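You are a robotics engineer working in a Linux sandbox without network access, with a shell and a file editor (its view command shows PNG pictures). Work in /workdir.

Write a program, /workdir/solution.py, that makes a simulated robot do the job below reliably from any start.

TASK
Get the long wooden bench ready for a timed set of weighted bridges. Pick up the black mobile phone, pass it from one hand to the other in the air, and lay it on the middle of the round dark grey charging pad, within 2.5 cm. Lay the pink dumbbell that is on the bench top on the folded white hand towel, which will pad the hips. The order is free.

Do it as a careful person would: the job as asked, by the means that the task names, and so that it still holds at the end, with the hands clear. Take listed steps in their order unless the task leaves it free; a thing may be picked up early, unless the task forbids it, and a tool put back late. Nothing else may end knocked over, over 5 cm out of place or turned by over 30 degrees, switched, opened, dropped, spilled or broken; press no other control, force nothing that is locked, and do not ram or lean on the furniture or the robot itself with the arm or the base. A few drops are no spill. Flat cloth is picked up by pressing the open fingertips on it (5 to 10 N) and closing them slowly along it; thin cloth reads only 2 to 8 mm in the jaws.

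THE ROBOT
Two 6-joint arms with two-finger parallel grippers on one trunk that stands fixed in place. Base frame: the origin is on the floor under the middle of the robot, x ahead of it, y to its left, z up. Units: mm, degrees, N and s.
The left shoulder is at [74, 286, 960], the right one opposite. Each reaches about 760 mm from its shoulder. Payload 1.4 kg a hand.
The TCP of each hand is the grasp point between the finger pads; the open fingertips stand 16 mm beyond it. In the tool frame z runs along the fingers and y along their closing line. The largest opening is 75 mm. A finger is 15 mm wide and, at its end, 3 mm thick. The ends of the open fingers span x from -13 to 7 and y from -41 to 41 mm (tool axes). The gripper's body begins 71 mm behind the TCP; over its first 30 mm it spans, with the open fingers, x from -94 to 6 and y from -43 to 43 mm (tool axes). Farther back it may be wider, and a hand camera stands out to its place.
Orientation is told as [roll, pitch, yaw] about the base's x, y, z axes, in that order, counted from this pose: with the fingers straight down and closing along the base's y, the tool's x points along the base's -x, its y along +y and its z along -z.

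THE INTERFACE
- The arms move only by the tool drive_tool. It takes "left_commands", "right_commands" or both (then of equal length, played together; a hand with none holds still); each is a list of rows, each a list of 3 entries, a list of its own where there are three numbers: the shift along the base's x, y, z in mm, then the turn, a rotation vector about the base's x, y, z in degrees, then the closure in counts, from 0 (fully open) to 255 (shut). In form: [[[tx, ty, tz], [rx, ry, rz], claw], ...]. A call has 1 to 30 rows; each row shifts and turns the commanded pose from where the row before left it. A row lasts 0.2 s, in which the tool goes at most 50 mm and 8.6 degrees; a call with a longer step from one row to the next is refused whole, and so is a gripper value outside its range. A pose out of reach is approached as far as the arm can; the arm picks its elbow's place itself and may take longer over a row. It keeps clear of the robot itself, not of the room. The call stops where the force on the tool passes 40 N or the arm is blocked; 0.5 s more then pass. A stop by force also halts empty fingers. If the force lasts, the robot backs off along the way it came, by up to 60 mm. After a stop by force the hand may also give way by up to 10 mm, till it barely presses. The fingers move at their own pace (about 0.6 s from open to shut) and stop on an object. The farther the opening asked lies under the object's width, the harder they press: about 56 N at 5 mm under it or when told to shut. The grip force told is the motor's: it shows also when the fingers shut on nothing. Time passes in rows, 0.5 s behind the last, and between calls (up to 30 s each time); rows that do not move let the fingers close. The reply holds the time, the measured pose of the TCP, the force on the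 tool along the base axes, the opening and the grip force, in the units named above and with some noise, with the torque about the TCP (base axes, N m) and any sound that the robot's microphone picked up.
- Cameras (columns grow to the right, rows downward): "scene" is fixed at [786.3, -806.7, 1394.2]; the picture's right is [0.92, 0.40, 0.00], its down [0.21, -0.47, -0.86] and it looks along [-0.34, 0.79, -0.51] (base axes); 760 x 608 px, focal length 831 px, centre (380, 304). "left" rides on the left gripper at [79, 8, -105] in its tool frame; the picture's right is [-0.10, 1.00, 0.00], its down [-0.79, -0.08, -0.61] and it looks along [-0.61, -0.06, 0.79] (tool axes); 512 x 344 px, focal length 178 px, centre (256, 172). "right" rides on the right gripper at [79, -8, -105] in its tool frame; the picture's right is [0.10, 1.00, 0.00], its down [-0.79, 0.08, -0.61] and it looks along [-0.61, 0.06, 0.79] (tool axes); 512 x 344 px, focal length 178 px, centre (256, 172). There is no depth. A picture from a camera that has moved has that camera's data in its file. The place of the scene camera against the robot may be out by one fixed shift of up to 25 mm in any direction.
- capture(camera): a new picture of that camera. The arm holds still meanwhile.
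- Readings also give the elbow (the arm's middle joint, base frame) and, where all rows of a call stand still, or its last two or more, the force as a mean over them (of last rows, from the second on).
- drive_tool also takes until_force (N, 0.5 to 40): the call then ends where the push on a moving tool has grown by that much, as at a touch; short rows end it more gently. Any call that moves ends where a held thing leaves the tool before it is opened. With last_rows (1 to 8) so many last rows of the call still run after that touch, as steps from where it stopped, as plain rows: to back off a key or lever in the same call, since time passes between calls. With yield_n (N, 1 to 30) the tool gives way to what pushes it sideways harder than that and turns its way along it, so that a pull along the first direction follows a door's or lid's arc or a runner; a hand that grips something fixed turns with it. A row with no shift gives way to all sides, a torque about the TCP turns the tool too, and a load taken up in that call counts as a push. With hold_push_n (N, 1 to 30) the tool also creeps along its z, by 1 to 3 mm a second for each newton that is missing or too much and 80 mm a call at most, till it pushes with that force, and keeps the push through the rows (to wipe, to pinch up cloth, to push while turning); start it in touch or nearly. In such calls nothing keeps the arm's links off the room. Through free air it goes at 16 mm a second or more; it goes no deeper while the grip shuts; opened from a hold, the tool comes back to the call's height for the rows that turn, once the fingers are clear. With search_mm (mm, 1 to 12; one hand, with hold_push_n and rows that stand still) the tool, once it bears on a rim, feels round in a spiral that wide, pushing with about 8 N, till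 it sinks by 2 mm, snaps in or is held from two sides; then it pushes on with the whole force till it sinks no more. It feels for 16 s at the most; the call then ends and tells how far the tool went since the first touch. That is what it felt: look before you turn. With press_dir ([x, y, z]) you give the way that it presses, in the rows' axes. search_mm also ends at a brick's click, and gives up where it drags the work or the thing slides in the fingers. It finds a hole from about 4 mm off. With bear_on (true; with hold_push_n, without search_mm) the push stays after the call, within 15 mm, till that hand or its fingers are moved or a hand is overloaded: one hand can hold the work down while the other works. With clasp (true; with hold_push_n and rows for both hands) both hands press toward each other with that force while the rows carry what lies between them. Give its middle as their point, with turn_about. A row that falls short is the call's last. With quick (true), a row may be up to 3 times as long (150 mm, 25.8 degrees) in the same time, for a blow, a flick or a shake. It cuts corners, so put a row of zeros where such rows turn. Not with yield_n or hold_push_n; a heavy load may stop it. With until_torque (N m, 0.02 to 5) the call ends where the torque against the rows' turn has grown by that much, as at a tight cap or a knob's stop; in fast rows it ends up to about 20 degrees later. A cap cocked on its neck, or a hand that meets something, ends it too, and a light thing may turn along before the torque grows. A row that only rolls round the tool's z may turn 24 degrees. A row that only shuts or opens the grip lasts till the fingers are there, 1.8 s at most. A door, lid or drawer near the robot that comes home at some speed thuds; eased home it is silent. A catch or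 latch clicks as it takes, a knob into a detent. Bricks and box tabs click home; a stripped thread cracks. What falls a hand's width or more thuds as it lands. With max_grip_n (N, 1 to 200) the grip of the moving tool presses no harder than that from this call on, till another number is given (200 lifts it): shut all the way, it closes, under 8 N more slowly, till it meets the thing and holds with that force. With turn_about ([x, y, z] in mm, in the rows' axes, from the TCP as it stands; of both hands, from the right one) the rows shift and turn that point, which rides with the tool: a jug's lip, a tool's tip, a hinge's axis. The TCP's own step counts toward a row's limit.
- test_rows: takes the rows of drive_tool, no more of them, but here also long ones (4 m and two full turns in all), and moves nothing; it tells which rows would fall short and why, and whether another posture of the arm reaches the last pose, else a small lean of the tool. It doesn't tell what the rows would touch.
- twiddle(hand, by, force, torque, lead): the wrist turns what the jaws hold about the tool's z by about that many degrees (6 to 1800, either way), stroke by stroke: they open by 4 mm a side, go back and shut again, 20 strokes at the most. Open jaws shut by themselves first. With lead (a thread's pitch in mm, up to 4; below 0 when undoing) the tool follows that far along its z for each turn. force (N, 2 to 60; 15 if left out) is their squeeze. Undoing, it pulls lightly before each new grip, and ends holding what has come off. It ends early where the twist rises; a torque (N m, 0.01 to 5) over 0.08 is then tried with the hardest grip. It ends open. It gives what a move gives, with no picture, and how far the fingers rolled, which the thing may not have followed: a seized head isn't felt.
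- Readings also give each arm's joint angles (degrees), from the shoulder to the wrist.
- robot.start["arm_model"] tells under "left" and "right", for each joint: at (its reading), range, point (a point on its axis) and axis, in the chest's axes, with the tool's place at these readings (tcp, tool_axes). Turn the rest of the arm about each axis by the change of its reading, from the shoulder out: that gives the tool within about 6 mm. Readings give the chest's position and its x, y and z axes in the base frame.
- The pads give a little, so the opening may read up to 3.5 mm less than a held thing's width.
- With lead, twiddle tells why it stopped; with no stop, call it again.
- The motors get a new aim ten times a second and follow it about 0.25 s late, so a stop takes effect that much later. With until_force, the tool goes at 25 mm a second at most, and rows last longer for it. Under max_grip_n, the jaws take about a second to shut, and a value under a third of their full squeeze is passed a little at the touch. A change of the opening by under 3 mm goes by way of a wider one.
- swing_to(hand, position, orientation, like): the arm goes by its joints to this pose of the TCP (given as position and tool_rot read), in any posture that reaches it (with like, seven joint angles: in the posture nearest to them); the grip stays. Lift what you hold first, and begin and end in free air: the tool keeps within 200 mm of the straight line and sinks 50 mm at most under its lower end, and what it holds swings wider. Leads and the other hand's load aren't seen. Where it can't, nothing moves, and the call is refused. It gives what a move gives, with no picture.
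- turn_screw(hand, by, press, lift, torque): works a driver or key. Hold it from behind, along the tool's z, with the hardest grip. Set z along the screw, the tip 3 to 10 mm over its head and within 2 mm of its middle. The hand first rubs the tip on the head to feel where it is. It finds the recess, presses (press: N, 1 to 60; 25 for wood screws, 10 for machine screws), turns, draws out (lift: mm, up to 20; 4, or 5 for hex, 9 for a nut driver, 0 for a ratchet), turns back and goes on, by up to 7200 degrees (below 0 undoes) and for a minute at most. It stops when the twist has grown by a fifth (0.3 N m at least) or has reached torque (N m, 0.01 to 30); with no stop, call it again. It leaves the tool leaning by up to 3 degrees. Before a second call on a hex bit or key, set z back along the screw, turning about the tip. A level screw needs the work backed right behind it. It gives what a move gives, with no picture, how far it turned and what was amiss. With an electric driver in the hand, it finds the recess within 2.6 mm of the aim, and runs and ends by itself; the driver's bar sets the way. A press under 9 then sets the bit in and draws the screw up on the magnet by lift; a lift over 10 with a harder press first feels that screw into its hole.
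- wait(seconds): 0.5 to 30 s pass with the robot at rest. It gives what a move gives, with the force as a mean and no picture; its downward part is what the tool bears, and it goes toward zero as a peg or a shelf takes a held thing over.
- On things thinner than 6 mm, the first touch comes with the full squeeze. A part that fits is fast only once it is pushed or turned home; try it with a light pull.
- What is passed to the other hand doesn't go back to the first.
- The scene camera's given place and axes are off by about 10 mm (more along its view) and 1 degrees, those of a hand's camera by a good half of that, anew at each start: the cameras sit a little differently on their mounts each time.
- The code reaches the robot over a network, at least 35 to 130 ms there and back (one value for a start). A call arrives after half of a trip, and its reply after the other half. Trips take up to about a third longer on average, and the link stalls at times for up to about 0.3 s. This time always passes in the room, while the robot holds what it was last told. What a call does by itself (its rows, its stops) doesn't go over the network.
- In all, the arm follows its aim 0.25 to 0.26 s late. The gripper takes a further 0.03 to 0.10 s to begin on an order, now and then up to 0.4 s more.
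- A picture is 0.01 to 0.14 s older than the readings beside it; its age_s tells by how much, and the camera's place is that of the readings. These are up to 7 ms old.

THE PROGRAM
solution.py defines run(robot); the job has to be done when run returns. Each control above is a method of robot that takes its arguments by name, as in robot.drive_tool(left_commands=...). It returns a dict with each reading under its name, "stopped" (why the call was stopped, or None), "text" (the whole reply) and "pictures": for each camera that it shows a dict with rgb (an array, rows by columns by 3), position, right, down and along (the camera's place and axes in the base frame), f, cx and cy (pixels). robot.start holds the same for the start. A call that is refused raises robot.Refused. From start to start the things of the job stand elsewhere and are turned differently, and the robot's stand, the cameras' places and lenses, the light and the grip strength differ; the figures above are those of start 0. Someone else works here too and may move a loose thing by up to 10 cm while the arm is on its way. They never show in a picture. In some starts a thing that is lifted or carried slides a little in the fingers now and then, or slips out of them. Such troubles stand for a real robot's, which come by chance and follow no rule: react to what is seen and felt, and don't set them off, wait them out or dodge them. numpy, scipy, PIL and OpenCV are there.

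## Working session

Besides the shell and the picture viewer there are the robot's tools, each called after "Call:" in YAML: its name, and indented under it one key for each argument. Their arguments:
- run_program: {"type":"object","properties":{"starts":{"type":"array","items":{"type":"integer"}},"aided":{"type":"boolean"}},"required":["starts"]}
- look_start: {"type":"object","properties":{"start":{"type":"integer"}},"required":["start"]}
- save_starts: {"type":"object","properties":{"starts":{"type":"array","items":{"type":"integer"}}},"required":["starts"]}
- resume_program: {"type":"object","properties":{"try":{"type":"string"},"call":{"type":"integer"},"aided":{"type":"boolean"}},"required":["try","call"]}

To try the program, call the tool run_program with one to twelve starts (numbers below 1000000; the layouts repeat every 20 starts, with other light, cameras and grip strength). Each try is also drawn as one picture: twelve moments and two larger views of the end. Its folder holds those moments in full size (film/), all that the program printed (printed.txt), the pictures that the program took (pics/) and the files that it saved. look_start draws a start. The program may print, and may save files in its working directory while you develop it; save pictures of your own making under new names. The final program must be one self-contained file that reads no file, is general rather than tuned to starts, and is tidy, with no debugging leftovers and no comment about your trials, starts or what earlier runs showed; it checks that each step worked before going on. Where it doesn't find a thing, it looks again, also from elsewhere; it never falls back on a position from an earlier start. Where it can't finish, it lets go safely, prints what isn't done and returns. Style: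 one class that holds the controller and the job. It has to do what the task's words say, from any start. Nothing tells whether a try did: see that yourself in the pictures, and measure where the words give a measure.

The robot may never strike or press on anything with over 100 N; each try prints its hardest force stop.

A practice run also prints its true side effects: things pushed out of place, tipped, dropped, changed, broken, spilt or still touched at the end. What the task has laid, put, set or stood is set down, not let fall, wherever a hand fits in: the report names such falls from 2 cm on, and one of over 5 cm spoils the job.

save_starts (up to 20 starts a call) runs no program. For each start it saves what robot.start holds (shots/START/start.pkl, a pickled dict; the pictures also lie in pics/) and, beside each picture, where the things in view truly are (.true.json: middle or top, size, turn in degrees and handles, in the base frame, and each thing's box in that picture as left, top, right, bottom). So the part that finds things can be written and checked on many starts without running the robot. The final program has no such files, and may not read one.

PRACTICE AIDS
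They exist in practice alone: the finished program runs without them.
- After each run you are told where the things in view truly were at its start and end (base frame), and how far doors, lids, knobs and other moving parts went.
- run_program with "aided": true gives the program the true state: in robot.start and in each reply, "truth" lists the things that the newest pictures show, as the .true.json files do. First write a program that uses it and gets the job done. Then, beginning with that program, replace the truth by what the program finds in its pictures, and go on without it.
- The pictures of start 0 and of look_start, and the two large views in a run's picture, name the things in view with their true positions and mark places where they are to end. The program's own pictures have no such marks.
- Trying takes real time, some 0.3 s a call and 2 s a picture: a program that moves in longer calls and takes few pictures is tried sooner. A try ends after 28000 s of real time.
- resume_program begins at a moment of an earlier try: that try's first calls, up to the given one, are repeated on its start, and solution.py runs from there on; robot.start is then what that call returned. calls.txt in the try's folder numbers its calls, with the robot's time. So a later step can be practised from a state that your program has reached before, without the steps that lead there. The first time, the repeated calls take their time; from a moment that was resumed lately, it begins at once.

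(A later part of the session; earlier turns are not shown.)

```bash
cd /workdir/dev; ls; wc -l p*.py; cat p1.py p3.py
```

```text
ba.py
beam.py
build.sh
cases.py
common.py
ed.py
fake.py
ik.py
kin.py
old
ov2.py
overview.py
p1.py
p2.py
p3.py
p4.py
pdev.py
replay.py
res.py
sol.py
t1.py
test_plan.py
test_scene.py
tile.py
tmpl.py
tri.py
vis.py
x1.py
x2.py
z.py
   72 p1.py
  335 p2.py
  102 p3.py
  683 p4.py
   25 pdev.py
 1217 total
"""Lay the dumbbell on the towel; pass the phone from hand to hand and lay it on the charging pad.

Things are found by fitting their outlines to the pictures. The scene camera gives rough places;
every grasp and set-down is then steered by the camera of the hand that does it, calibrated against
that hand's own fingers. Poses are 4x4 matrices in the base frame, in mm and degrees.
"""
import itertools

import cv2
import numpy as np
from scipy.spatial.transform import Rotation

BENCH_Z = 780.0
BENCH_FRONT = 170.0  # nearer than this stands the robot itself
UP = np.array([0.0, 0.0, 1.0])
SIDE = {"left": 1.0, "right": -1.0}


# ---------------------------------------------------------------- poses

def make_pose(position=(0, 0, 0), yaw=0.0, pitch=0.0, roll=0.0):
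    angles = np.radians([yaw, pitch, roll])
    (cy, cp, cr), (sy, sp, sr) = np.cos(angles), np.sin(angles)
    return np.array([[cy * cp, cy * sp * sr - sy * cr, cy * sp * cr + sy * sr, position[0]],
                     [sy * cp, sy * sp * sr + cy * cr, sy * sp * cr - cy * sr, position[1]],
                     [-sp, cp * sr, cp * cr, position[2]],
                     [0.0, 0.0, 0.0, 1.0]])


FINGERS_DOWN = make_pose(pitch=180)
HALF_TURN = make_pose(yaw=180)


def tool_pose(position, yaw=0.0, lean=0.0):
    """Fingers down, leaning forward by `lean`, with forward turned by `yaw`."""
    return make_pose(position, yaw, -lean) @ FINGERS_DOWN


def carry(pose, points):
    return np.asarray(points, float) @ pose[:3, :3].T + pose[:3, 3]


def nudged(pose, step):
    """The pose shifted by step[:3] and turned about its own origin by the rotation vector step[3:]."""
    out = pose.copy()
    out[:3, 3] += step[:3]
    if len(step) > 3:
        out[:3, :3] = Rotation.from_rotvec(step[3:], degrees=True).as_matrix() @ pose[:3, :3]
    return out


def step_between(start, end):
    turn = Rotation.from_matrix(end[:3, :3] @ start[:3, :3].T).as_rotvec(degrees=True)
    return np.r_[end[:3, 3] - start[:3, 3], turn]


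def distance(a, b):
    return float(np.linalg.norm((a[:3, 3] - b[:3, 3])[:2]))


def facing(pose, like):
    """Of the pose and its half turn, the one that points the way of `like`."""
    return pose if pose[:3, 0] @ like[:3, 0] >= 0 else pose @ HALF_TURN


def yaw_of(pose):
    return np.degrees(np.arctan2(pose[1, 0], pose[0, 0]))


def wrap(angle):
    return (angle + 180.0) % 360.0 - 180.0


# ---------------------------------------------------------------- reach and clearance

# Points on the open hand (tool axes): fingers, finger carriers, body and camera.
HAND_POINTS = np.vstack([box((-10, 8), (-41, 41), (16,)), box((-17, 7), (-43, 43), (2,)),
                         box((-43, 7), (-51, 51), (-27,)), box((-94, -44, 7), (-62, 0, 62), (-60, -101)),
                         box((20, 45), (0,), (-105,)), box((71, 101), (-20, 20), (-114,)),
                         box((86,), (-20, 20), (-99, -129))])
FINGERTIP_POINTS = 12
HALF_SIZES = {"phone": (67, 34, 6), "pad": (50, 50, 5), "towel": (130, 220, 12), "dumbbell": (89, 35, 30)}
# The robot's own beam and arm pedestals, with the margin that the arms keep from them.
ROBOT_BOXES = [(make_pose((30, 0, 830)), (142, 445, 36)),
               (make_pose((60, 300, 950)), (55, 55, 100)), (make_pose((60, -300, 950)), (55, 55, 100))]
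TOOL_TO_WRIST = make_pose((-44, 0, -166.3), pitch=-90)
JOINT_RANGES = np.array([[-88, 118], [-88, 175], [-88, 88], [-88, 88], [-118, 118]])  # shoulder to roll


def box_of(name):
    return box(*[(-half, half) for half in HALF_SIZES[name]])


def arm_base(hand):
    return np.array([60.0, 300.0 * SIDE[hand], 960.0])


def arm_terms(hand, pose):
    """A tool pose as the arm sees it: the wrist's heading, radius and height, and the hand's pitch, swing and roll."""
    wrist = pose @ TOOL_TO_WRIST
    x, y, height = wrist[:3, 3] - arm_base(hand)
    heading = np.degrees(np.arctan2(y, x))
    turn = make_pose(yaw=-heading) @ wrist
    angles = np.arctan2(-turn[2, 0], turn[0, 0]), np.arcsin(turn[1, 0]), np.arctan2(-turn[1, 2], turn[1, 1])
    return np.array([heading, np.hypot(x, y), height, *np.degrees(angles)])


def pose_from_terms(hand, heading, radius, height, pitch, swing, roll):
    return (make_pose(arm_base(hand), heading) @ make_pose((radius, 0, height), pitch=pitch)
            @ make_pose(yaw=swing, roll=roll) @ np.linalg.inv(TOOL_TO_WRIST))


def spare_reach(hand, pose):
    """How far the arm is from full stretch (mm) and from a joint's end (degrees) with its tool at this pose."""
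    _, radius, height, pitch, swing, roll = arm_terms(hand, pose)
    radius, height = radius - 74 * np.cos(np.radians(pitch)) - 20, height + 74 * np.sin(np.radians(pitch))
    upper, fore, span = 264.0, 252.2, np.hypot(radius, height)
    bend = np.arccos(min((span ** 2 - upper ** 2 - fore ** 2) / (2 * upper * fore), 1.0))
    shoulder = np.degrees(np.arctan2(radius, height) - np.arctan2(fore * np.sin(bend), upper + fore * np.cos(bend)))
    elbow = np.degrees(bend) + 13.8
    joints = np.array([shoulder, elbow, pitch - shoulder - elbow + 90, swing, roll])
    return upper + fore - span, np.minimum(joints - JOINT_RANGES[:, 0], JOINT_RANGES[:, 1] - joints).min()


def clearance(points, boxes):
    """The least distance of the points from the boxes; negative inside one."""
    least = np.inf
    for pose, half in boxes:
        beyond = np.abs((points - pose[:3, 3]) @ pose[:3, :3]) - half
        least = min(least, (np.linalg.norm(np.maximum(beyond, 0), axis=1) + np.minimum(beyond.max(1), 0)).min())
    return least


def margin_cost(margin, least, ample):
    """0 for an ample margin, more for a narrow one, infinite under the least."""
    return np.inf if margin < least else 6 * max(1 - margin / ample, 0) ** 2


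def reach_cost(hand, poses):
    stretch, joint = np.min([spare_reach(hand, pose) for pose in poses], axis=0)
    return margin_cost(stretch, 4, 50) + margin_cost(joint, 3, 25)


def room_cost(poses, boxes, load=()):
    """For the hand, and the points of its load (tool axes), against the boxes, the robot and the bench."""
    shape = np.vstack([HAND_POINTS, np.reshape(load, (-1, 3))])
    points = np.array([carry(pose, shape) for pose in poses])
    over_bench = points[:, FINGERTIP_POINTS:len(HAND_POINTS), 2].min() - BENCH_Z
    return margin_cost(min(clearance(points.reshape(-1, 3), boxes + ROBOT_BOXES), over_bench), 1, 22)


def pose_cost(hand, poses, boxes, load=()):
    cost = reach_cost(hand, poses)
    return cost + room_cost(poses, boxes, load) if np.isfinite(cost) else cost


def cheapest(options):
    """Of (cost, ...) tuples, the one of least finite cost, or None."""
    return min((option for option in options if np.isfinite(option[0])), key=lambda option: option[0], default=None)


def bearing(hand, position):
    offset = position - arm_base(hand)
    return np.degrees(np.arctan2(offset[1], offset[0]))


def arc(hand, start, end, load=(), count=24):
    """Poses from start to end along which the joints turn evenly, lifted where the hand or its load would dip."""
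    shape = np.vstack([HAND_POINTS, np.reshape(load, (-1, 3))])
    poses = [pose_from_terms(hand, *terms) for terms in np.linspace(arm_terms(hand, start), arm_terms(hand, end), count)]
    lowest = np.array([carry(pose, shape)[:, 2].min() for pose in poses])
    dips = np.maximum(np.linspace(lowest[0], lowest[-1], count) - lowest, 0)
    return [nudged(pose, dip * UP) for pose, dip in zip(poses, dips)][1:]
```

```bash
cd /workdir/dev; cat p2.py
```

```text
# ---------------------------------------------------------------- shapes (lists of convex parts)

def ring(radius, count):
    angle = np.arange(count) * 2 * np.pi / count
    return radius * np.c_[np.cos(angle), np.sin(angle)]


def along_x(*sections):
    return np.vstack([np.c_[np.full(count, x), ring(radius, count)] for x, radius, count in sections])


def box(xs, ys, zs):
    return np.array(list(itertools.product(xs, ys, zs)), float)


PHONE = [box((-67, 67), (-33.5, 33.5), (-5, 5))]
SCREEN = [box((-53.4, 42.4), (-27.7, 27.7), (5,))]
SCREEN_BAR = box((-40, -31, -22, -13, -4, 5, 14, 23, 32), (-15, -14, -13), (5,)).reshape(-1, 3, 3)
PAD = [np.vstack([np.c_[ring(radius, 36), np.full(36, z)] for radius, z in ((53.5, -5), (53.5, 3), (52, 5))])]
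TOWEL = [box((-125, 125), (-215, 215), (-11, 11))]
DUMBBELL = [along_x((-50, 15, 16), (0, 17, 16), (50, 15, 16))] + [
    along_x((50 * s, 29, 6), (55 * s, 34.6, 6), (84 * s, 34.6, 6), (89 * s, 29, 6)) for s in (-1, 1)]
REST_Z = {"phone": BENCH_Z + 5, "pad": BENCH_Z + 5, "towel": BENCH_Z + 11, "dumbbell": BENCH_Z + 30}

# The outlines of the open left fingers as their camera sees them (tool axes); the right hand is the mirror image.
FINGER_OUTLINES = [
    np.array([[-49.3, -62.0, -61.5], [6.6, -62.0, -61.5], [6.5, -62.0, -53.4], [6.3, -44.6, -11.2],
              [5.6, -40.5, 15.6], [7.9, -37.5, 15.2], [-4.5, -37.5, 16.5], [-16.8, -37.5, 3.1],
              [-60.5, -40.8, -42.3]]),
    np.array([[-42.8, 39.6, -27.4], [-15.9, 37.5, 0.3], [-3.5, 37.5, 14.0], [7.3, 37.5, 14.0],
              [6.8, 40.2, 14.8], [6.3, 45.2, -11.2], [5.9, 60.5, -46.8], [5.2, 61.9, -50.9],
              [3.7, 63.1, -68.4], [-27.8, 59.7, -70.2]])]


def nominal_mount(hand):
    """The hand camera's pose in the tool frame, by design."""
    side = SIDE[hand]
    right, along = np.array([-0.0976 * side, 0.9952, 0.0]), np.array([-0.6093, -0.0598 * side, 0.7907])
    mount = make_pose((79.3, 7.8 * side, -103.8))
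    mount[:3, :3] = Rotation.from_matrix(np.c_[right, np.cross(along, right), along]).as_matrix()
    return mount


def finger_outlines(hand, width=75.0):
    shut = (75.0 - width) / 2
    return [(line + [0, way * shut, 0]) * [1, SIDE[hand], 1] for line, way in zip(FINGER_OUTLINES, (1, -1))]


# ---------------------------------------------------------------- pictures

def make_view(picture, pose=None):
    """A picture with its camera's pose and the channels in which the things stand out."""
    if pose is None:
        pose = make_pose(picture["position"])
        axes = np.c_[picture["right"], picture["down"], picture["along"]]
        pose[:3, :3] = Rotation.from_matrix(axes).as_matrix()
    rgb = cv2.GaussianBlur(picture["rgb"].astype(np.float32), (0, 0), 0.6)
    red, green, blue = np.log(rgb + 12).transpose(2, 0, 1)
    pale = blue - red
    return {"pose": pose, "f": picture["f"], "centre": np.array([picture["cx"], picture["cy"]]),
            "free": np.ones(red.shape, np.float32), "pale": pale,
            "blue": rgb[..., 2] / 150, "dark": -rgb[..., 0] / 80,
            "pink": np.clip((red - 2 * green + blue) / 0.7, 0, 1.2) * np.clip((rgb[..., 2] - 8) / 12, 0, 1),
            "grey": np.minimum(pale, -0.3) - red / 1.5,
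            "white": (np.minimum(pale, -0.4) + np.minimum(blue, 4.8) - 2) * np.clip((rgb[..., 0] - 70) / 40, 0, 1)}


def project(view, points):
    local = (points - view["pose"][:3, 3]) @ view["pose"][:3, :3]
    return view["centre"] + view["f"] * local[..., :2] / np.maximum(local[..., 2:], 1.0)


def rays(view, pixels):
    flat = (np.asarray(pixels, float) - view["centre"]) / view["f"]
    return np.c_[flat, np.ones(len(flat))] @ view["pose"][:3, :3].T


def sample(image, pixels, outside=None):
    count = pixels.size // 2
    grid = np.resize((pixels - 0.5).astype(np.float32), (count // 1024 + 1, 1024, 2))
    border = cv2.BORDER_REPLICATE if outside is None else cv2.BORDER_CONSTANT
    values = cv2.remap(image, grid, None, cv2.INTER_LINEAR, borderMode=border, borderValue=outside or 0)
    return values.ravel()[:count].reshape(pixels.shape[:-1])


def blank_out(view, pixels, margin=3):
    polygon = np.clip(pixels, -3000, 3000).round().astype(np.int32)
    cv2.fillPoly(view["free"], [polygon], 0)
    cv2.polylines(view["free"], [polygon], True, 0, 2 * margin + 1)


def blank_body(view, pose, points):
    blank_out(view, cv2.convexHull(project(view, carry(pose, points)).astype(np.float32))[:, 0], margin=2)


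def edge_points(view, pose, lines, spacing):
    """Points along clockwise lines (object frame), with their outward normals in the picture."""
    points, normals = [], []
    for line in lines:
        pixels = project(view, carry(pose, line))
        legs = np.diff(pixels, axis=0)
        lengths = np.maximum(np.linalg.norm(legs, axis=1), 1e-6)
        ends = np.cumsum(lengths)
        count = int(np.clip(ends[-1] / spacing, 4, 200))
        at = (np.arange(count) + 0.5) * ends[-1] / count
        leg = np.searchsorted(ends, at)
        back = ((ends[leg] - at) / lengths[leg])[:, None]
        points.append(line[leg] * back + line[leg + 1] * (1 - back))
        normals.append(legs[leg, ::-1] * [1, -1] / lengths[leg, None])
    return np.vstack(points), np.vstack(normals)


def silhouette(view, pose, parts, spacing=3.0):
    """Edge points on the outline of a union of convex parts."""
    hulls = []
    for part in parts:
        pixels = project(view, carry(pose, part)).astype(np.float32)
        order = cv2.convexHull(pixels, returnPoints=False).ravel()
        hulls.append((part[np.r_[order, order[0]]], pixels[order]))
    points, normals = [], []
    for line, own in hulls:
        spots, outward = edge_points(view, pose, [line], spacing)
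        beside = project(view, carry(pose, spots)) + 1.5 * outward
        seen = [all(cv2.pointPolygonTest(hull, tuple(pixel), False) < 0 for _, hull in hulls if hull is not own)
                for pixel in beside]
        points.append(spots[seen])
        normals.append(outward[seen])
    return np.vstack(points), np.vstack(normals)


def find_edges(image, pixels, normals, reach):
    """Along each normal: where the image falls most steeply, and by how much it falls there."""
    offsets = np.arange(-reach - 1, reach + 1.01, 0.25)
    profile = sample(image, pixels[:, None] + offsets[:, None] * normals[:, None])
    fall = profile[:, :-8] - profile[:, 8:]
    peak = np.clip(fall.argmax(1), 1, fall.shape[1] - 2)
    before, top, after = (fall[np.arange(len(peak)), peak + k] for k in (-1, 0, 1))
    between = np.clip(0.5 * (before - after) / np.minimum(before - 2 * top + after, -1e-6), -1, 1)
    return offsets[peak + 4] + 0.25 * between, top


def solve_pose(pose, misfit, prior, spread, rounds=3, robust=True):
    """Gauss-Newton on misfit(pose), pulled toward the prior by 1 / spread."""
    for _ in range(rounds):
        now = misfit(pose)
        slope = np.array([misfit(nudged(pose, 0.02 * axis)) - now for axis in np.eye(6)]).T / 0.02
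        trust = 1 / (1 + now ** 2) if robust else np.ones(len(now))
        pull = 1 / np.square(spread)
        stiffness = slope.T @ (slope * trust[:, None]) + np.diag(pull)
        pose = nudged(pose, -np.linalg.solve(stiffness, slope.T @ (trust * now) + pull * step_between(prior, pose)))
    return pose


def fit_outline(view, channel, outline, pose, prior, spread, reaches=(6, 4, 3, 2, 2), slack=1.0):
    """Draws a pose onto the edges. Returns it, the share of the seen outline that fits, and the share seen."""
    for reach in reaches:
        points, normals = outline(pose)
        pixels = project(view, carry(pose, points))
        seen = sample(view["free"], pixels, outside=0) > 0.99
        if seen.sum() < 10:
            return pose, 0.0, 0.0
        points, normals, pixels = points[seen], normals[seen], pixels[seen]
        offset, fall = find_edges(view[channel], pixels, normals, reach)
        edges = pixels + offset[:, None] * normals
        weight = np.clip(fall / 0.2 - 0.4, 0, 1) / (slack * reach / 2)

        def gap(trial):
            return ((project(view, carry(trial, points)) - edges) * normals).sum(1)

        pose = solve_pose(pose, lambda trial: gap(trial) * weight, prior, spread)
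    return pose, float(np.mean((np.abs(gap(pose)) < slack) & (fall > 0.14))), float(seen.mean())


def calibrate_mount(hand, pictures):
    """The camera's pose in the tool frame and how well it fits, from pictures of the open fingers."""
    view = make_view(pictures[0], np.eye(4))
    view["dark"] = np.min([make_view(picture, np.eye(4))["dark"] for picture in pictures], axis=0)
    mount = nominal_mount(hand)
    lines = [carry(np.linalg.inv(mount), line[::int(SIDE[hand])]) for line in finger_outlines(hand)]
    points, normals = edge_points(view, np.eye(4), lines, 3.0)
    shifts = box(np.arange(-14, 14.1, 1.5), np.arange(-14, 14.1, 1.5), np.arange(-26, 26.1, 2))
    pixels = project(view, points + shifts[:, None])
    contrast = sample(view["dark"], pixels - 2.5 * normals) - sample(view["dark"], pixels + 2.5 * normals)
    guess = make_pose(shifts[np.clip(contrast, -0.6, 0.6).mean(1).argmax()])
    error, fit, _ = fit_outline(view, "dark", lambda pose: edge_points(view, pose, lines, 3.0), guess, np.eye(4),
                                [10, 10, 20, 0.8, 0.8, 0.8], reaches=(4, 3, 2, 2), slack=0.8)
    return mount @ np.linalg.inv(error), fit


def search_outline(view, channel, parts, places, yaws, probe, keep=3):
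    """The level poses, among places x yaws, whose inside stands out best, each with its contrast."""
    pixels = project(view, places)
    places = places[np.all((pixels > -20) & (pixels < 2 * view["centre"] + 20), axis=1)]
    if not len(places):
        return []
    scores = []
    for yaw in yaws:
        model = make_pose(np.median(places, axis=0), yaw)
        points, normals = silhouette(view, model, parts)
        some = np.linspace(0, len(points), 36, endpoint=False).astype(int)
        points, normals = carry(model, points[some]), normals[some]
        pixels = project(view, points)
        outward = rays(view, pixels + normals) - rays(view, pixels)
        outward *= probe / np.linalg.norm(outward, axis=1)[:, None]
        inner, outer = (project(view, places[:, None] + (points - model[:3, 3] + way * outward)) for way in (-1, 1))
        contrast = np.clip(sample(view[channel], inner) - sample(view[channel], outer), -0.7, 0.7)
        seen = sample(view["free"], inner, outside=0) * sample(view["free"], outer, outside=0)
        scores.append((contrast * seen + 0.15 * (1 - seen)).mean(1))
    scores = np.array(scores)
    best_yaw, scores = scores.argmax(0), scores.max(0)
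    found = []
    for _ in range(keep):
        best = scores.argmax()
        found.append((make_pose(places[best], yaws[best_yaw[best]]), scores[best]))
        scores[np.linalg.norm(places - places[best], axis=1) < 40] = -1
    return found


def places_around(near, radius, step, heights):
    across = np.arange(-radius, radius + 1, step)
    places = box(near[0] + across, near[1] + across, heights)
    return places[np.linalg.norm(places[:, :2] - near[:2], axis=1) <= radius]


def find_towel(view, near, radius):
    """The towel's outline is soft, so it is judged by its contrast and only loosely fitted."""
    places = places_around(near, radius, 16, [REST_Z["towel"]])
    places = places[places[:, 0] > BENCH_FRONT]
    for guess, contrast in search_outline(view, "white", TOWEL, places, np.arange(0, 180, 6), 22, keep=1):
        if contrast > 0.3:
            DEBUG.append(("towel", round(contrast, 2), 0, True, guess[:3, 3]))  # DEV
            return fit_outline(view, "white", lambda pose: silhouette(view, pose, TOWEL), guess, guess,
                               [1e3, 1e3, 1, 0.1, 0.1, 1e3], reaches=(14, 10, 7, 5), slack=2.0)[0]
    return None


# shape, channel, yaws, grid step (mm), probe depth (mm), edge slack (px)
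SEARCHES = {"dumbbell": (DUMBBELL, "pink", np.arange(0, 180, 10), 8, 7, 2.0), "pad": (PAD, "grey", [0], 5, 5, 1.5)}


def find_solid(view, name, expected, radius, spread):
    """The pose of the dumbbell or the pad: where it is expected, or else within `radius` of that; or None."""
    parts, channel, yaws, step, probe, slack = SEARCHES[name]
    near = expected[:3, 3]

    def fitted(guess):
        pose, fit, seen = fit_outline(view, channel, lambda pose: silhouette(view, pose, parts), guess,
                                      level_prior(guess, expected), spread, reaches=(10, 7, 5, 4, 3), slack=slack)
        level = abs(pose[2, 3] - near[2]) < 45 and abs(pose[2, 0]) < 0.3
        good = level and seen >= 0.22 and fit >= max(0.65, 1 - seen / 2)
        DEBUG.append((name, round(fit, 2), round(seen, 2), good, pose[:3, 3].round()))  # DEV
        return (fit * seen if good else 0.0), fit, pose

    score, fit, pose = fitted(expected)
    if score and fit >= 0.8:
        return pose
    heights = near[2] + np.array([0] if radius > 250 else [-18, -6, 6, 18])
    guesses = search_outline(view, channel, parts, places_around(near, radius, step, heights), yaws, probe)
    score, _, pose = max([(score, fit, pose)] + [fitted(guess) for guess, _ in guesses], key=lambda found: found[0])
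    return pose if score else None


DEBUG = []  # DEV
def screen_corners(view):
    """For each bright bluish-white patch, the four corners of a quadrilateral that fills it."""
    for palest in (0.02, -0.08, -0.2):
        mask = ((view["pale"] > palest) & (view["blue"] > 0.7)).astype(np.uint8)
        mask = cv2.morphologyEx(mask, cv2.MORPH_CLOSE, np.ones((2, 2), np.uint8))
        contours = cv2.findContours(mask, cv2.RETR_EXTERNAL, cv2.CHAIN_APPROX_SIMPLE)[0]
        hulls = sorted((cv2.convexHull(contour) for contour in contours), key=cv2.contourArea, reverse=True)
        for hull in hulls[:6]:
            if cv2.contourArea(hull) < 120 or len(hull) < 4:
                continue
            corners = hull[:, 0].astype(float)
            while len(corners) > 4:
                a, b = np.roll(corners, 1, 0) - corners, np.roll(corners, -1, 0) - corners
                corners = np.delete(corners, np.abs(a[:, 0] * b[:, 1] - a[:, 1] * b[:, 0]).argmin(), 0)
            yield corners


def find_phone(view, expected, spread):
    """The pose of the phone, screen up and with its keys toward +x, or None."""
    corners_3d = SCREEN[0][[0, 1, 3, 2]]
    guesses = [expected]
    for corners in screen_corners(view):
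        for turn in range(2):
            target = np.roll(corners, turn, 0)
            solved, rotation, shift = cv2.solvePnP(corners_3d, (target - view["centre"]) / view["f"], np.eye(3), None,
                                                   flags=cv2.SOLVEPNP_SQPNP)
            if not solved:
                continue
            long_side = view["pose"][:3, :3] @ cv2.Rodrigues(rotation)[0][:, 0]
            guess = make_pose(carry(view["pose"], shift.ravel()), np.degrees(np.arctan2(long_side[1], long_side[0])))

            def corner_misfit(pose):
                return (project(view, carry(pose, corners_3d)) - target).ravel() / 2

            guess = solve_pose(guess, corner_misfit, level_prior(guess, expected), spread, rounds=5, robust=False)
            if np.abs(corner_misfit(guess)).max() < 5:
                guesses.append(guess)
    best, best_score = None, 0.0
    for guess in guesses:
        pose, fit, seen = fit_outline(view, "blue", lambda pose: silhouette(view, pose, SCREEN, 2.0), guess,
                                      level_prior(guess, expected), spread, reaches=(5, 3, 2, 2, 1.5), slack=0.6)
        odd = np.abs(step_between(level_prior(pose, expected), pose) / spread).max()
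        if fit >= 0.7 and seen >= 0.55 and odd < 6 and fit * seen - 0.02 * odd > best_score and is_screen(view, pose):
            best, best_score = pose, fit * seen - 0.02 * odd
    if best is None:
        return None

    def bar_darkness(pose):
        return np.median(sample(view["dark"], project(view, carry(pose, SCREEN_BAR))), axis=0).max()

    # The bar printed along one side of the screen tells which end is which.
    best = max(best, best @ make_pose((2 * SCREEN[0][:, 0].mean(), 0, 0), 180), key=bar_darkness)
    # Seen flat, the keys merge with the screen, and the picture tells little about the place along the phone.
    eye, foreseen = carry(np.linalg.inv(best), [view["pose"][:3, 3], expected[:3, 3]])
    if eye[2] - 5 < 0.25 * np.hypot(eye[0], eye[1]) and abs(foreseen[0]) < 20:
        best = best @ make_pose((foreseen[0], 0, 0))
    return best


def level_prior(guess, expected):
    """The expected pose, slid and turned within its own plane to where the guess lies."""
    local = np.linalg.inv(expected) @ guess
    return expected @ make_pose([*local[:2, 3], 0], yaw_of(local))


def is_screen(view, pose):
    """Bright, nearly colourless and with dark print on it."""
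    pixels = project(view, carry(pose, box(np.arange(-45, 36, 2.5), np.arange(-20, 21, 4), (5,))))
    blue = sample(view["blue"], pixels)
    return np.median(sample(view["pale"], pixels)) > -0.15 and np.median(blue) > 0.8 and blue.min() < 0.85 * blue.max()
```

```bash
cd /workdir/dev; sed -n 1,420p p4.py
```

```text
# ---------------------------------------------------------------- the job

OPEN, SHUT = 0, 255
OTHER = {"left": "right", "right": "left"}
GRIP_WIDTHS = {"phone": (61, 70), "dumbbell": (24, 42)}
WEIGHTS = {"phone": 3.0, "dumbbell": 10.5}  # N, with some allowance for the joints' friction
JOINT_STIFFNESS = 80e3  # N mm / rad
CARRY_Z = {"phone": BENCH_Z + 80, "dumbbell": BENCH_Z + 105}
# Where the hand stops to look on its way to a grasp (from the grasp, in the thing's axes), and within what it must be.
STAND_OFFS = {"phone": [((-40, 0, 78), (20, 20, 20)), ((-12, 0, 40), (8, 4, 6)), ((0, 0, 17), (5, 1.8, 4)),
                        ((0, 0, 0), (7, 2.8, 3))],
              "dumbbell": [((-60, 0, 125), (20, 20, 20)), ((-25, 0, 75), (10, 10, 10)), ((0, 0, 52), (7, 7, 7))]}
# How far a fit may stray from a level thing at its known height (x, y, z in mm; turns in degrees).
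SCENE_SPREAD = np.array([1e3, 1e3, 12, 1, 1, 1e3])
HAND_SPREAD = np.array([1e3, 1e3, 15, 5, 5, 1e3])
HELD_SPREAD = np.array([1e3, 1e3, 15, 10, 10, 1e3])
STEEPEST_LEAN = 49.0  # beyond this the camera comes too near the bench
PAD_TOLERANCE = 19.0
TOWEL_TOLERANCE = 50.0
SHIFT_COST = 7.5  # of first laying the phone down at a handier place


def phone_grasp(along, lean, depth=0.0):
    """Across the phone's width, `along` its length from its middle, with the fingertips `depth` under its back."""
    grasp = tool_pose((along, 0, 0), 0, lean)
    grasp[2, 3] = -carry(grasp, HAND_POINTS[:4])[:, 2].min() - 5 - depth
    return grasp


def giving_grasps():
    """Grasps that leave one end of the phone to the other hand, each with a cost."""
    return [(cost, phone_grasp(along, lean)) for cost, along, lean in
            [(0.0, -50, 32), (0.3, -50, 38), (0.8, -52, 44), (1.0, -50, 27), (2.0, 48, -25)]]


def laying_grasps(depth):
    """Grasps by the phone's near end that lean far enough to reach a distant pad, each with a cost."""
    return [(cost, phone_grasp(-54, lean, depth)) for cost, lean in [(0.0, 39), (0.3, 42), (1.3, 45), (3.0, 48)]]


def shifting_grasps():
    return [(abs(lean - 15) * 0.02, phone_grasp(along, lean))
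            for along, lean in [(0, -15), (0, 0), (-10, 15), (-30, 25), (-50, 35), (-52, 45)]]


def dumbbell_grasps():
    """Grasps round the handle's middle: leaning along it, and rolled about it as far as the fingertips allow."""
    grasps = []
    for lean, roll in itertools.product((-5, 8, 20, 30, 40), (0, -10, 10, -20, 20)):
        grasp = make_pose(roll=roll) @ tool_pose((0, 0, 0), 0, lean)
        grasp[:3, 3] = -grasp[:3, 2] * max(0.0, -24 - carry(grasp, HAND_POINTS[:4])[:, 2].min())
        grasps.append((0.06 * abs(lean - 20) + 0.1 * abs(roll) + (lean < 0), grasp))
    return grasps


class BenchJob:
    """Controller and job. A step that fails raises RuntimeError; the job then makes things safe and looks again."""

    def __init__(self, robot):
        self.robot = robot
        self.readings = robot.start
        self.aims = {hand: self.tool(hand) for hand in SIDE}
        self.claws = {hand: OPEN for hand in SIDE}
        self.finger_pictures = {hand: [] for hand in SIDE}
        self.mounts = {hand: nominal_mount(hand) for hand in SIDE}
        self.scene_shift = np.zeros(3)
        self.things = {}
        self.first_places = {}
        self.held = {}
        self.receiver = None
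        self.attempt = None
        self.failed_attempts = []
        for hand in SIDE:
            self.calibrate(hand, robot.start["pictures"][hand])
            log("given", hand, (np.linalg.inv(self.tool(hand)) @ make_view(robot.start["pictures"][hand])["pose"]).round(4).tolist())  # DEV

    # ------------------------------------------------------------ moving

    def tool(self, hand):
        roll, pitch, yaw = self.readings[hand + "_tool_rot"]
        return make_pose(self.readings[hand + "_position"], yaw, pitch, roll) @ FINGERS_DOWN

    def play(self, hand, steps):
        """Drives the hand by these steps; False if its arm falls short on the way."""
        for first in range(0, len(steps), 30):
            rows = [[step[:3].tolist(), step[3:].tolist(), self.claws[hand]] for step in steps[first:first + 30]]
            self.readings = self.robot.drive_tool(**{hand + "_commands": rows})
            log_move(self.readings, hand, np.sum(steps[first:first + 30], axis=0))  # DEV
            if self.readings["stopped"] or "out of reach" in self.readings["text"]:
                self.aims[hand] = self.tool(hand)
                if self.readings["stopped"]:
                    raise RuntimeError(f"the {hand} hand was stopped: {self.readings['stopped']}")
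                return False
        for step in steps:
            self.aims[hand] = nudged(self.aims[hand], step)
        return True

    def follow(self, hand, poses, speed):
        """Through the poses at up to `speed` mm a row, starting and ending gently."""
        poses = [self.tool(hand)] + poses
        legs = [step_between(a, b) for a, b in zip(poses, poses[1:])]
        lengths = [max(np.linalg.norm(leg[:3]) / speed, np.linalg.norm(leg[3:]) / min(speed / 4, 7), 1e-6)
                   for leg in legs]
        ends = np.cumsum(lengths)
        count = int(np.ceil(ends[-1]))
        shares = np.ones(count) if count < 3 else np.r_[0.4, np.ones(count - 1), 0.6, 0.25]
        stops = [poses[0]]
        for at in np.cumsum(shares) * ends[-1] / shares.sum():
            leg = min(np.searchsorted(ends, at), len(legs) - 1)
            stops.append(nudged(poses[leg], legs[leg] * (1 - (ends[leg] - at) / lengths[leg])))
        return self.play(hand, [step_between(a, b) for a, b in zip(stops, stops[1:])])

    def settle(self, hand, goal, within=(2.0, 2.0, 2.0), tries=4, speed=16):
        """Straight to the goal, making up for what the soft joints leave; `within` is in mm along, across and up."""
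        axes = make_pose(yaw=yaw_of(goal))[:3, :3]
        for _ in range(tries):
            error = step_between(self.tool(hand), goal)
            if np.all(np.abs(error[:3] @ axes) < within) and np.linalg.norm(error[3:]) < 1.0:
                return
            if not self.follow(hand, [goal], speed):
                return

    def rise(self, hand, height, speed=16):
        lack = height - self.tool(hand)[2, 3]
        if lack > 8:
            self.follow(hand, [nudged(self.tool(hand), lack * UP)], speed)

    def travel(self, hand, goal):
        """Up to the goal's height if it is lower, then round to the goal."""
        self.rise(hand, min(goal[2, 3], BENCH_Z + 110))
        load = carry(self.held[hand][1], box_of(self.held[hand][0])) if hand in self.held else ()
        for _ in range(3):
            if self.follow(hand, arc(hand, self.tool(hand), goal, load), 22 if hand in self.held else 40):
                return
            error = step_between(self.tool(hand), goal)
            if np.linalg.norm(error[:3]) < 25 and np.linalg.norm(error[3:]) < 8:
                return
        raise RuntimeError(f"the {hand} arm does not reach")

    def park(self, hand, heading=48.0, radius=270.0):
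        goal = make_pose(arm_base(hand), heading * SIDE[hand]) @ tool_pose((radius, 0, 25), 0, 10)
        if np.linalg.norm(step_between(self.tool(hand), goal)[:3]) > 25:
            self.travel(hand, goal)

    def set_claw(self, hand, claw):
        self.claws[hand] = claw
        self.play(hand, [np.zeros(6)] * 2)

    def grips(self, hand, name):
        low, high = GRIP_WIDTHS[name]
        return low < self.readings[hand + "_width"] < high and self.readings[hand + "_grasp_force"] > 8

    def let_go(self, hand):
        self.set_claw(hand, OPEN)
        self.held.pop(hand, None)
        if self.readings[hand + "_width"] < 72:
            raise RuntimeError(f"the {hand} hand does not open")

    def take_load(self, hand, weight):
        """Tenses the soft arm by as much as the weight will bend it, so that the load then rises straight up."""
        sag = np.zeros(6)
        for joint in (arm_base(hand), self.readings[hand + "_elbow"]):
            lever = self.tool(hand)[:3, 3] - joint
            turn = np.cross(lever, -weight * UP) / JOINT_STIFFNESS
            sag += np.r_[np.cross(turn, lever), np.degrees(turn)]
        self.play(hand, [-sag / 4] * 4)

    def touch_down(self, hand, lowest, step):
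        """Lowers the hand until it no longer follows or is down at `lowest`, then lets the support take the load."""
        heights = [self.tool(hand)[2, 3]]
        while heights[-1] > lowest and not (len(heights) > 3 and heights[-3] - heights[-1] < 0.6 * step):
            self.play(hand, [np.r_[-step * UP, 0, 0, 0]])
            heights.append(self.tool(hand)[2, 3])
        tension = step_between(self.aims[hand], self.tool(hand))
        tension[2] = min(tension[2], 0)
        most = np.repeat([25, 4], 3)
        self.play(hand, [np.clip(tension, -most, most) / 5] * 5)

    # ------------------------------------------------------------ looking

    def calibrate(self, hand, picture):
        pictures = self.finger_pictures[hand]
        if len(pictures) < 3 and self.readings[hand + "_width"] > 74:
            pictures.append(picture)
            mount, fit = calibrate_mount(hand, pictures)
            log("mount", hand, round(fit, 2), step_between(nominal_mount(hand), mount))  # DEV
            if fit > 0.55:
                self.mounts[hand] = mount

    def hand_view(self, hand):
        """A new picture of the hand's camera, with the hand's own parts blanked out."""
        picture = self.robot.capture(camera=hand)["pictures"][hand]
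        PICS[0] += 1  # DEV
        self.calibrate(hand, picture)
        tool = self.tool(hand)
        view = make_view(picture, tool @ self.mounts[hand])
        for line in finger_outlines(hand, self.readings[hand + "_width"]):
            blank_out(view, project(view, carry(tool, line)), margin=1)
        blank_body(view, tool, box((-94, 7), (-62, 62), (-58, -80)))
        return view

    def see(self, hand, name, expected, spread=HAND_SPREAD, radius=170):
        """The thing's pose as the hand's camera shows it, pointing the way that is expected."""
        view = self.hand_view(hand)
        if name == "phone":
            pose = find_phone(view, expected, spread)
        else:
            pose = find_solid(view, name, expected, radius, spread)
        log_seen(self, hand, name, pose)  # DEV
        if pose is None:
            raise RuntimeError(f"the {hand} hand does not see the {name}")
        return facing(pose, expected)

    def rest_height(self, name, position):
        """The height of the thing's middle when it lies at this place."""
        for support, thickness in (("towel", 20.0), ("pad", 10.0)):
            if name in CARRY_Z and support in self.things:
                local = carry(np.linalg.inv(self.things[support]), position)
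                if np.all(np.abs(local[:2]) < HALF_SIZES[support][:2]):
                    return REST_Z[name] + thickness
        return REST_Z[name]

    def note(self, name, pose):
        yaw = 0.0 if name == "pad" else yaw_of(pose)
        self.things[name] = make_pose([*pose[:2, 3], self.rest_height(name, pose[:3, 3])], yaw)
        self.first_places.setdefault(name, self.things[name][:3, 3])

    def align(self, name, seen, most):
        """Notes a thing where a hand's camera shows it. A small difference is the map's error, so all goes along."""
        shift = (seen[:3, 3] - self.things[name][:3, 3]) * [1, 1, 0]
        if np.linalg.norm(shift) < most and np.linalg.norm(self.scene_shift + shift) < 75:
            self.scene_shift += shift
            self.things = {other: nudged(pose, shift) for other, pose in self.things.items()}
            self.first_places = {other: place + shift for other, place in self.first_places.items()}
        self.note(name, seen)

    def find_all(self, view, names, spread, around, radius):
        """Notes those of the named things that the view shows, and returns their names."""
        found = {}
        for name in sorted(names, key=("phone", "dumbbell", "pad", "towel").index):
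            expected = make_pose([*around, REST_Z[name] + 5 * (name in CARRY_Z)])
            if name == "phone":
                pose = find_phone(view, expected, spread)
            elif name == "towel":
                pose = find_towel(view, self.things[name][:3, 3], 160) if name in self.things else None
                if pose is None:
                    pose = find_towel(view, expected[:3, 3], radius)
            else:
                pose = find_solid(view, name, expected, radius, spread)
            if pose is not None:
                found[name] = pose
                for part in {"phone": PHONE, "dumbbell": DUMBBELL}.get(name, []):
                    blank_body(view, pose, part)
        eye = view["pose"][:3, 3]
        for name, pose in reversed(found.items()):
            sight, height = pose[:3, 3] - eye, REST_Z[name] + 5
            for _ in range(2):
                pose[:3, 3] = eye + sight * (height - eye[2]) / sight[2]
                height = self.rest_height(name, pose[:3, 3])
            self.note(name, pose)
        log(f"found #{PICS[0]}", *[f"{name} {np.r_[self.things[name][:3, 3], yaw_of(self.things[name])].round()}" for name in found])  # DEV
        return set(found)

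    def scene_survey(self, picture=None, names=tuple(REST_Z)):
        PICS[0] += picture is None  # DEV
        view = make_view(picture or self.robot.capture(camera="scene")["pictures"]["scene"])
        view["pose"][:3, 3] += self.scene_shift
        return self.find_all(view, names, SCENE_SPREAD, (450, 80), 600)

    def survey(self, needed):
        """Finds the needed things anew, in one picture if it can: from the scene camera, then from the hands."""
        missing = set(needed)
        for heading, radius in ((48, 270), (75, 260), (15, 250)):
            for hand in SIDE:
                self.park(hand, heading, radius)
            found = self.scene_survey()
            if needed <= found:
                return
            missing -= found
        for hand, heading in itertools.product(SIDE, (-35, 0, -65, 25)):
            self.park(OTHER[hand])
            self.park(hand, heading, 330)
            found = self.find_all(self.hand_view(hand), needed, HAND_SPREAD, self.tool(hand)[:2, 3], 450)
            if needed <= found:
                return
            missing -= found
        if missing:
            raise RuntimeError("the " + " and the ".join(sorted(missing)) + " can't be found")

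    # ------------------------------------------------------------ planning

    def obstacles(self, *without):
        return [(pose, HALF_SIZES[name]) for name, pose in self.things.items() if name not in without]

    def approach_cost(self, hand, name, thing, grasp, boxes):
        offsets = [(0, 0, 0), (0, 0, 60)] + [offset for offset, _ in STAND_OFFS[name][:2]]
        return pose_cost(hand, [thing @ nudged(grasp, offset) for offset in offsets], boxes)

    def failures_with(self, hand, pose):
        """How often a pick-up with this hand at about this pose has gone wrong."""
        steps = [step_between(pose, other) for owner, other in self.failed_attempts if owner == hand]
        return sum(np.linalg.norm(step[:3]) < 25 and np.linalg.norm(step[3:]) < 4.5 for step in steps)

    def pick_options(self, hand, name, grasps, thing=None):
        """(cost, hand, the thing's pose facing as the hand does, grasp) for each feasible way to pick it up."""
        thing = self.things[name] if thing is None else thing
        boxes = self.obstacles(name, *(("pad",) if thing[2, 3] > REST_Z[name] + 5 else ()))
        options = [(cost + self.approach_cost(hand, name, pose, grasp, boxes)
                    + 2 * self.failures_with(hand, pose @ grasp), hand, pose, grasp)
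                   for pose in (thing, thing @ HALF_TURN) for cost, grasp in grasps]
        return sorted((option for option in options if np.isfinite(option[0])), key=lambda option: option[0])

    def free_spots(self, name):
        """Places on the bench between the things, where this one can lie clear of the others."""
        corners = np.array([place[:2] for place in self.first_places.values()], np.float32)
        hull = cv2.convexHull(corners)
        places = places_around(np.r_[corners.mean(0), 0], 420, 35, [REST_Z[name]])
        room = HALF_SIZES[name][0] + 12
        return [place for place in places if cv2.pointPolygonTest(hull, tuple(place[:2]), True) > -10
                and clearance(place[None], self.obstacles(name)) > room]

    def plan_dumbbell_drop(self, hand, grasp):
        """(cost, pose) for the dumbbell: as near the towel's middle as the hand gets, else on the way there."""
        towel = self.things["towel"]
        body = np.vstack(DUMBBELL[1:])
        boxes = self.obstacles("dumbbell", "towel")
        load = carry(np.linalg.inv(grasp), box_of("dumbbell"))

        def options(places, extra):
            for place, yaw in itertools.product(places, range(-180, 180, 15)):
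                goal = make_pose(place, yaw)
                overhang = (np.abs(carry(np.linalg.inv(towel) @ goal, body)[:, :2]) - TOWEL[0][-1, :2]).max()
                if extra or overhang < -15:
                    cost = pose_cost(hand, [goal @ grasp, nudged(goal, 55 * UP) @ grasp], boxes, load)
                    twist = abs(wrap(yaw - bearing(hand, place)))
                    yield cost + extra + 0.05 * distance(goal, towel) + 0.02 * max(overhang + 70, 0) + 0.003 * twist, goal

        height = [REST_Z["dumbbell"] + 20]
        return (cheapest(options(places_around(towel[:3, 3], 30, 30, height), 0))
                or cheapest(options(places_around(towel[:3, 3], 160, 40, height), 0))
                or cheapest(options(self.free_spots("dumbbell"), 20)))

    def plan_dumbbell(self):
        """(cost, hand, pose, grasp) of the best way to pick the dumbbell up for the towel, or None."""
        options = []
        for hand in SIDE:
            for cost, _, pose, grasp in self.pick_options(hand, "dumbbell", dumbbell_grasps())[:5]:
                drop = self.plan_dumbbell_drop(hand, grasp)
                if drop and distance(drop[1], self.things["towel"]) < distance(pose, self.things["towel"]) - 20:
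                    options.append((cost + drop[0], hand, pose, grasp))
        return cheapest(options)

    def plan_laying(self, hand, grasp, seen=None):
        """(cost, the phone's pose in the pad's frame); tipped up or a little short where the arm needs that."""
        pad = self.things["pad"]
        boxes = self.obstacles("phone", "pad")
        load = carry(np.linalg.inv(grasp), box_of("phone"))
        spare_lean = STEEPEST_LEAN - np.degrees(np.arccos(-grasp[2, 2]))
        tips = [tip for tip in (0, 3, 6, 9) if tip <= spare_lean] or [spare_lean]
        options = []
        for turn, tip, short in itertools.product(range(-60, 61, 6), tips, (3, 8, 13, 17)):
            goal = make_pose(yaw=bearing(hand, pad[:3, 3]) + turn) @ make_pose(
                (-short, 0, 10 + 54 * np.sin(np.radians(abs(tip)))), pitch=-tip)
            poses = [goal @ grasp, nudged(goal, 30 * UP) @ grasp]
            cost = reach_cost(hand, [(pad if seen is None else seen) @ pose for pose in poses])
            if np.isfinite(cost):
                cost += room_cost([pad @ pose for pose in poses], boxes, load)
                options.append((cost + 0.01 * abs(turn) + 0.15 * abs(tip) + 0.4 * (short - 3), goal))
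        return cheapest(options)

    def laying_options(self, hand, depth):
        """The laying grasps with which this hand gets the phone onto the pad, each with its whole cost."""
        plans = [(cost, grasp, self.plan_laying(hand, grasp)) for cost, grasp in laying_grasps(depth)]
        return [(cost + plan[0], grasp) for cost, grasp, plan in plans if plan]

    def plan_meeting(self, giver, giving, taking):
        """(cost, pose, turn): the phone's pose for the pass as the giver holds it, and its turn for the taker."""
        turn = HALF_TURN if giving[0, 3] < 0 else np.eye(4)
        boxes = self.obstacles("phone")
        middle = (self.first_places["phone"] + self.things["pad"][:3, 3]) / 2
        options = []
        for place in self.free_spots("phone") + [self.things["phone"][:3, 3]]:
            for yaw in range(-180, 180, 12):
                pose = make_pose([*place[:2], CARRY_Z["phone"]], yaw)
                cost = pose_cost(giver, [pose @ giving], boxes)
                if np.isfinite(cost):
                    cost += self.approach_cost(OTHER[giver], "phone", pose @ turn, taking, boxes)
                    toward_taker = -(pose @ turn)[1, 0] * SIDE[OTHER[giver]]
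                    options.append((cost + 0.004 * np.linalg.norm((place - middle)[:2])
                                    + 10 * max(0.9 - toward_taker, 0), pose, turn))
        return cheapest(options)

    def plan_shift(self, movers, hand, grasps):
        """(cost, hand, pose, grasp, goal) to lay the phone where `hand` can pick it up by one of these grasps."""
        goals = []
        for place in self.free_spots("phone"):
            for turn in (-40, -20, 0, 20, 40):
                goal = make_pose(place, bearing(hand, place) + turn)
                goals += [(option[0], goal) for option in self.pick_options(hand, "phone", grasps, goal)[:1]]
        goals = sorted(goals, key=lambda goal: goal[0])[:40]
        boxes = self.obstacles("phone")
        for mover in movers:
            plan = cheapest((cost + then + pose_cost(mover, [way @ grasp, nudged(way, 70 * UP) @ grasp], boxes)
                             + 0.004 * distance(way, pose), mover, pose, grasp, way)
                            for cost, _, pose, grasp in self.pick_options(mover, "phone", shifting_grasps())[:4]
                            for then, goal in goals for way in (goal, goal @ HALF_TURN))
            if plan:
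                return plan
        return None

    # ------------------------------------------------------------ picking up and setting down

    def home_in(self, hand, name, thing, grasp, spread=HAND_SPREAD):
        """Steers the open hand from stand-off to stand-off by its camera; returns the thing's pose as last seen."""
        stages, stage, misses = STAND_OFFS[name][1:], 0, 0
        while stage < len(stages):
            stand_off, within = np.array(stages[stage], float)
            aim = nudged(grasp, stand_off)
            if not stand_off.any():
```

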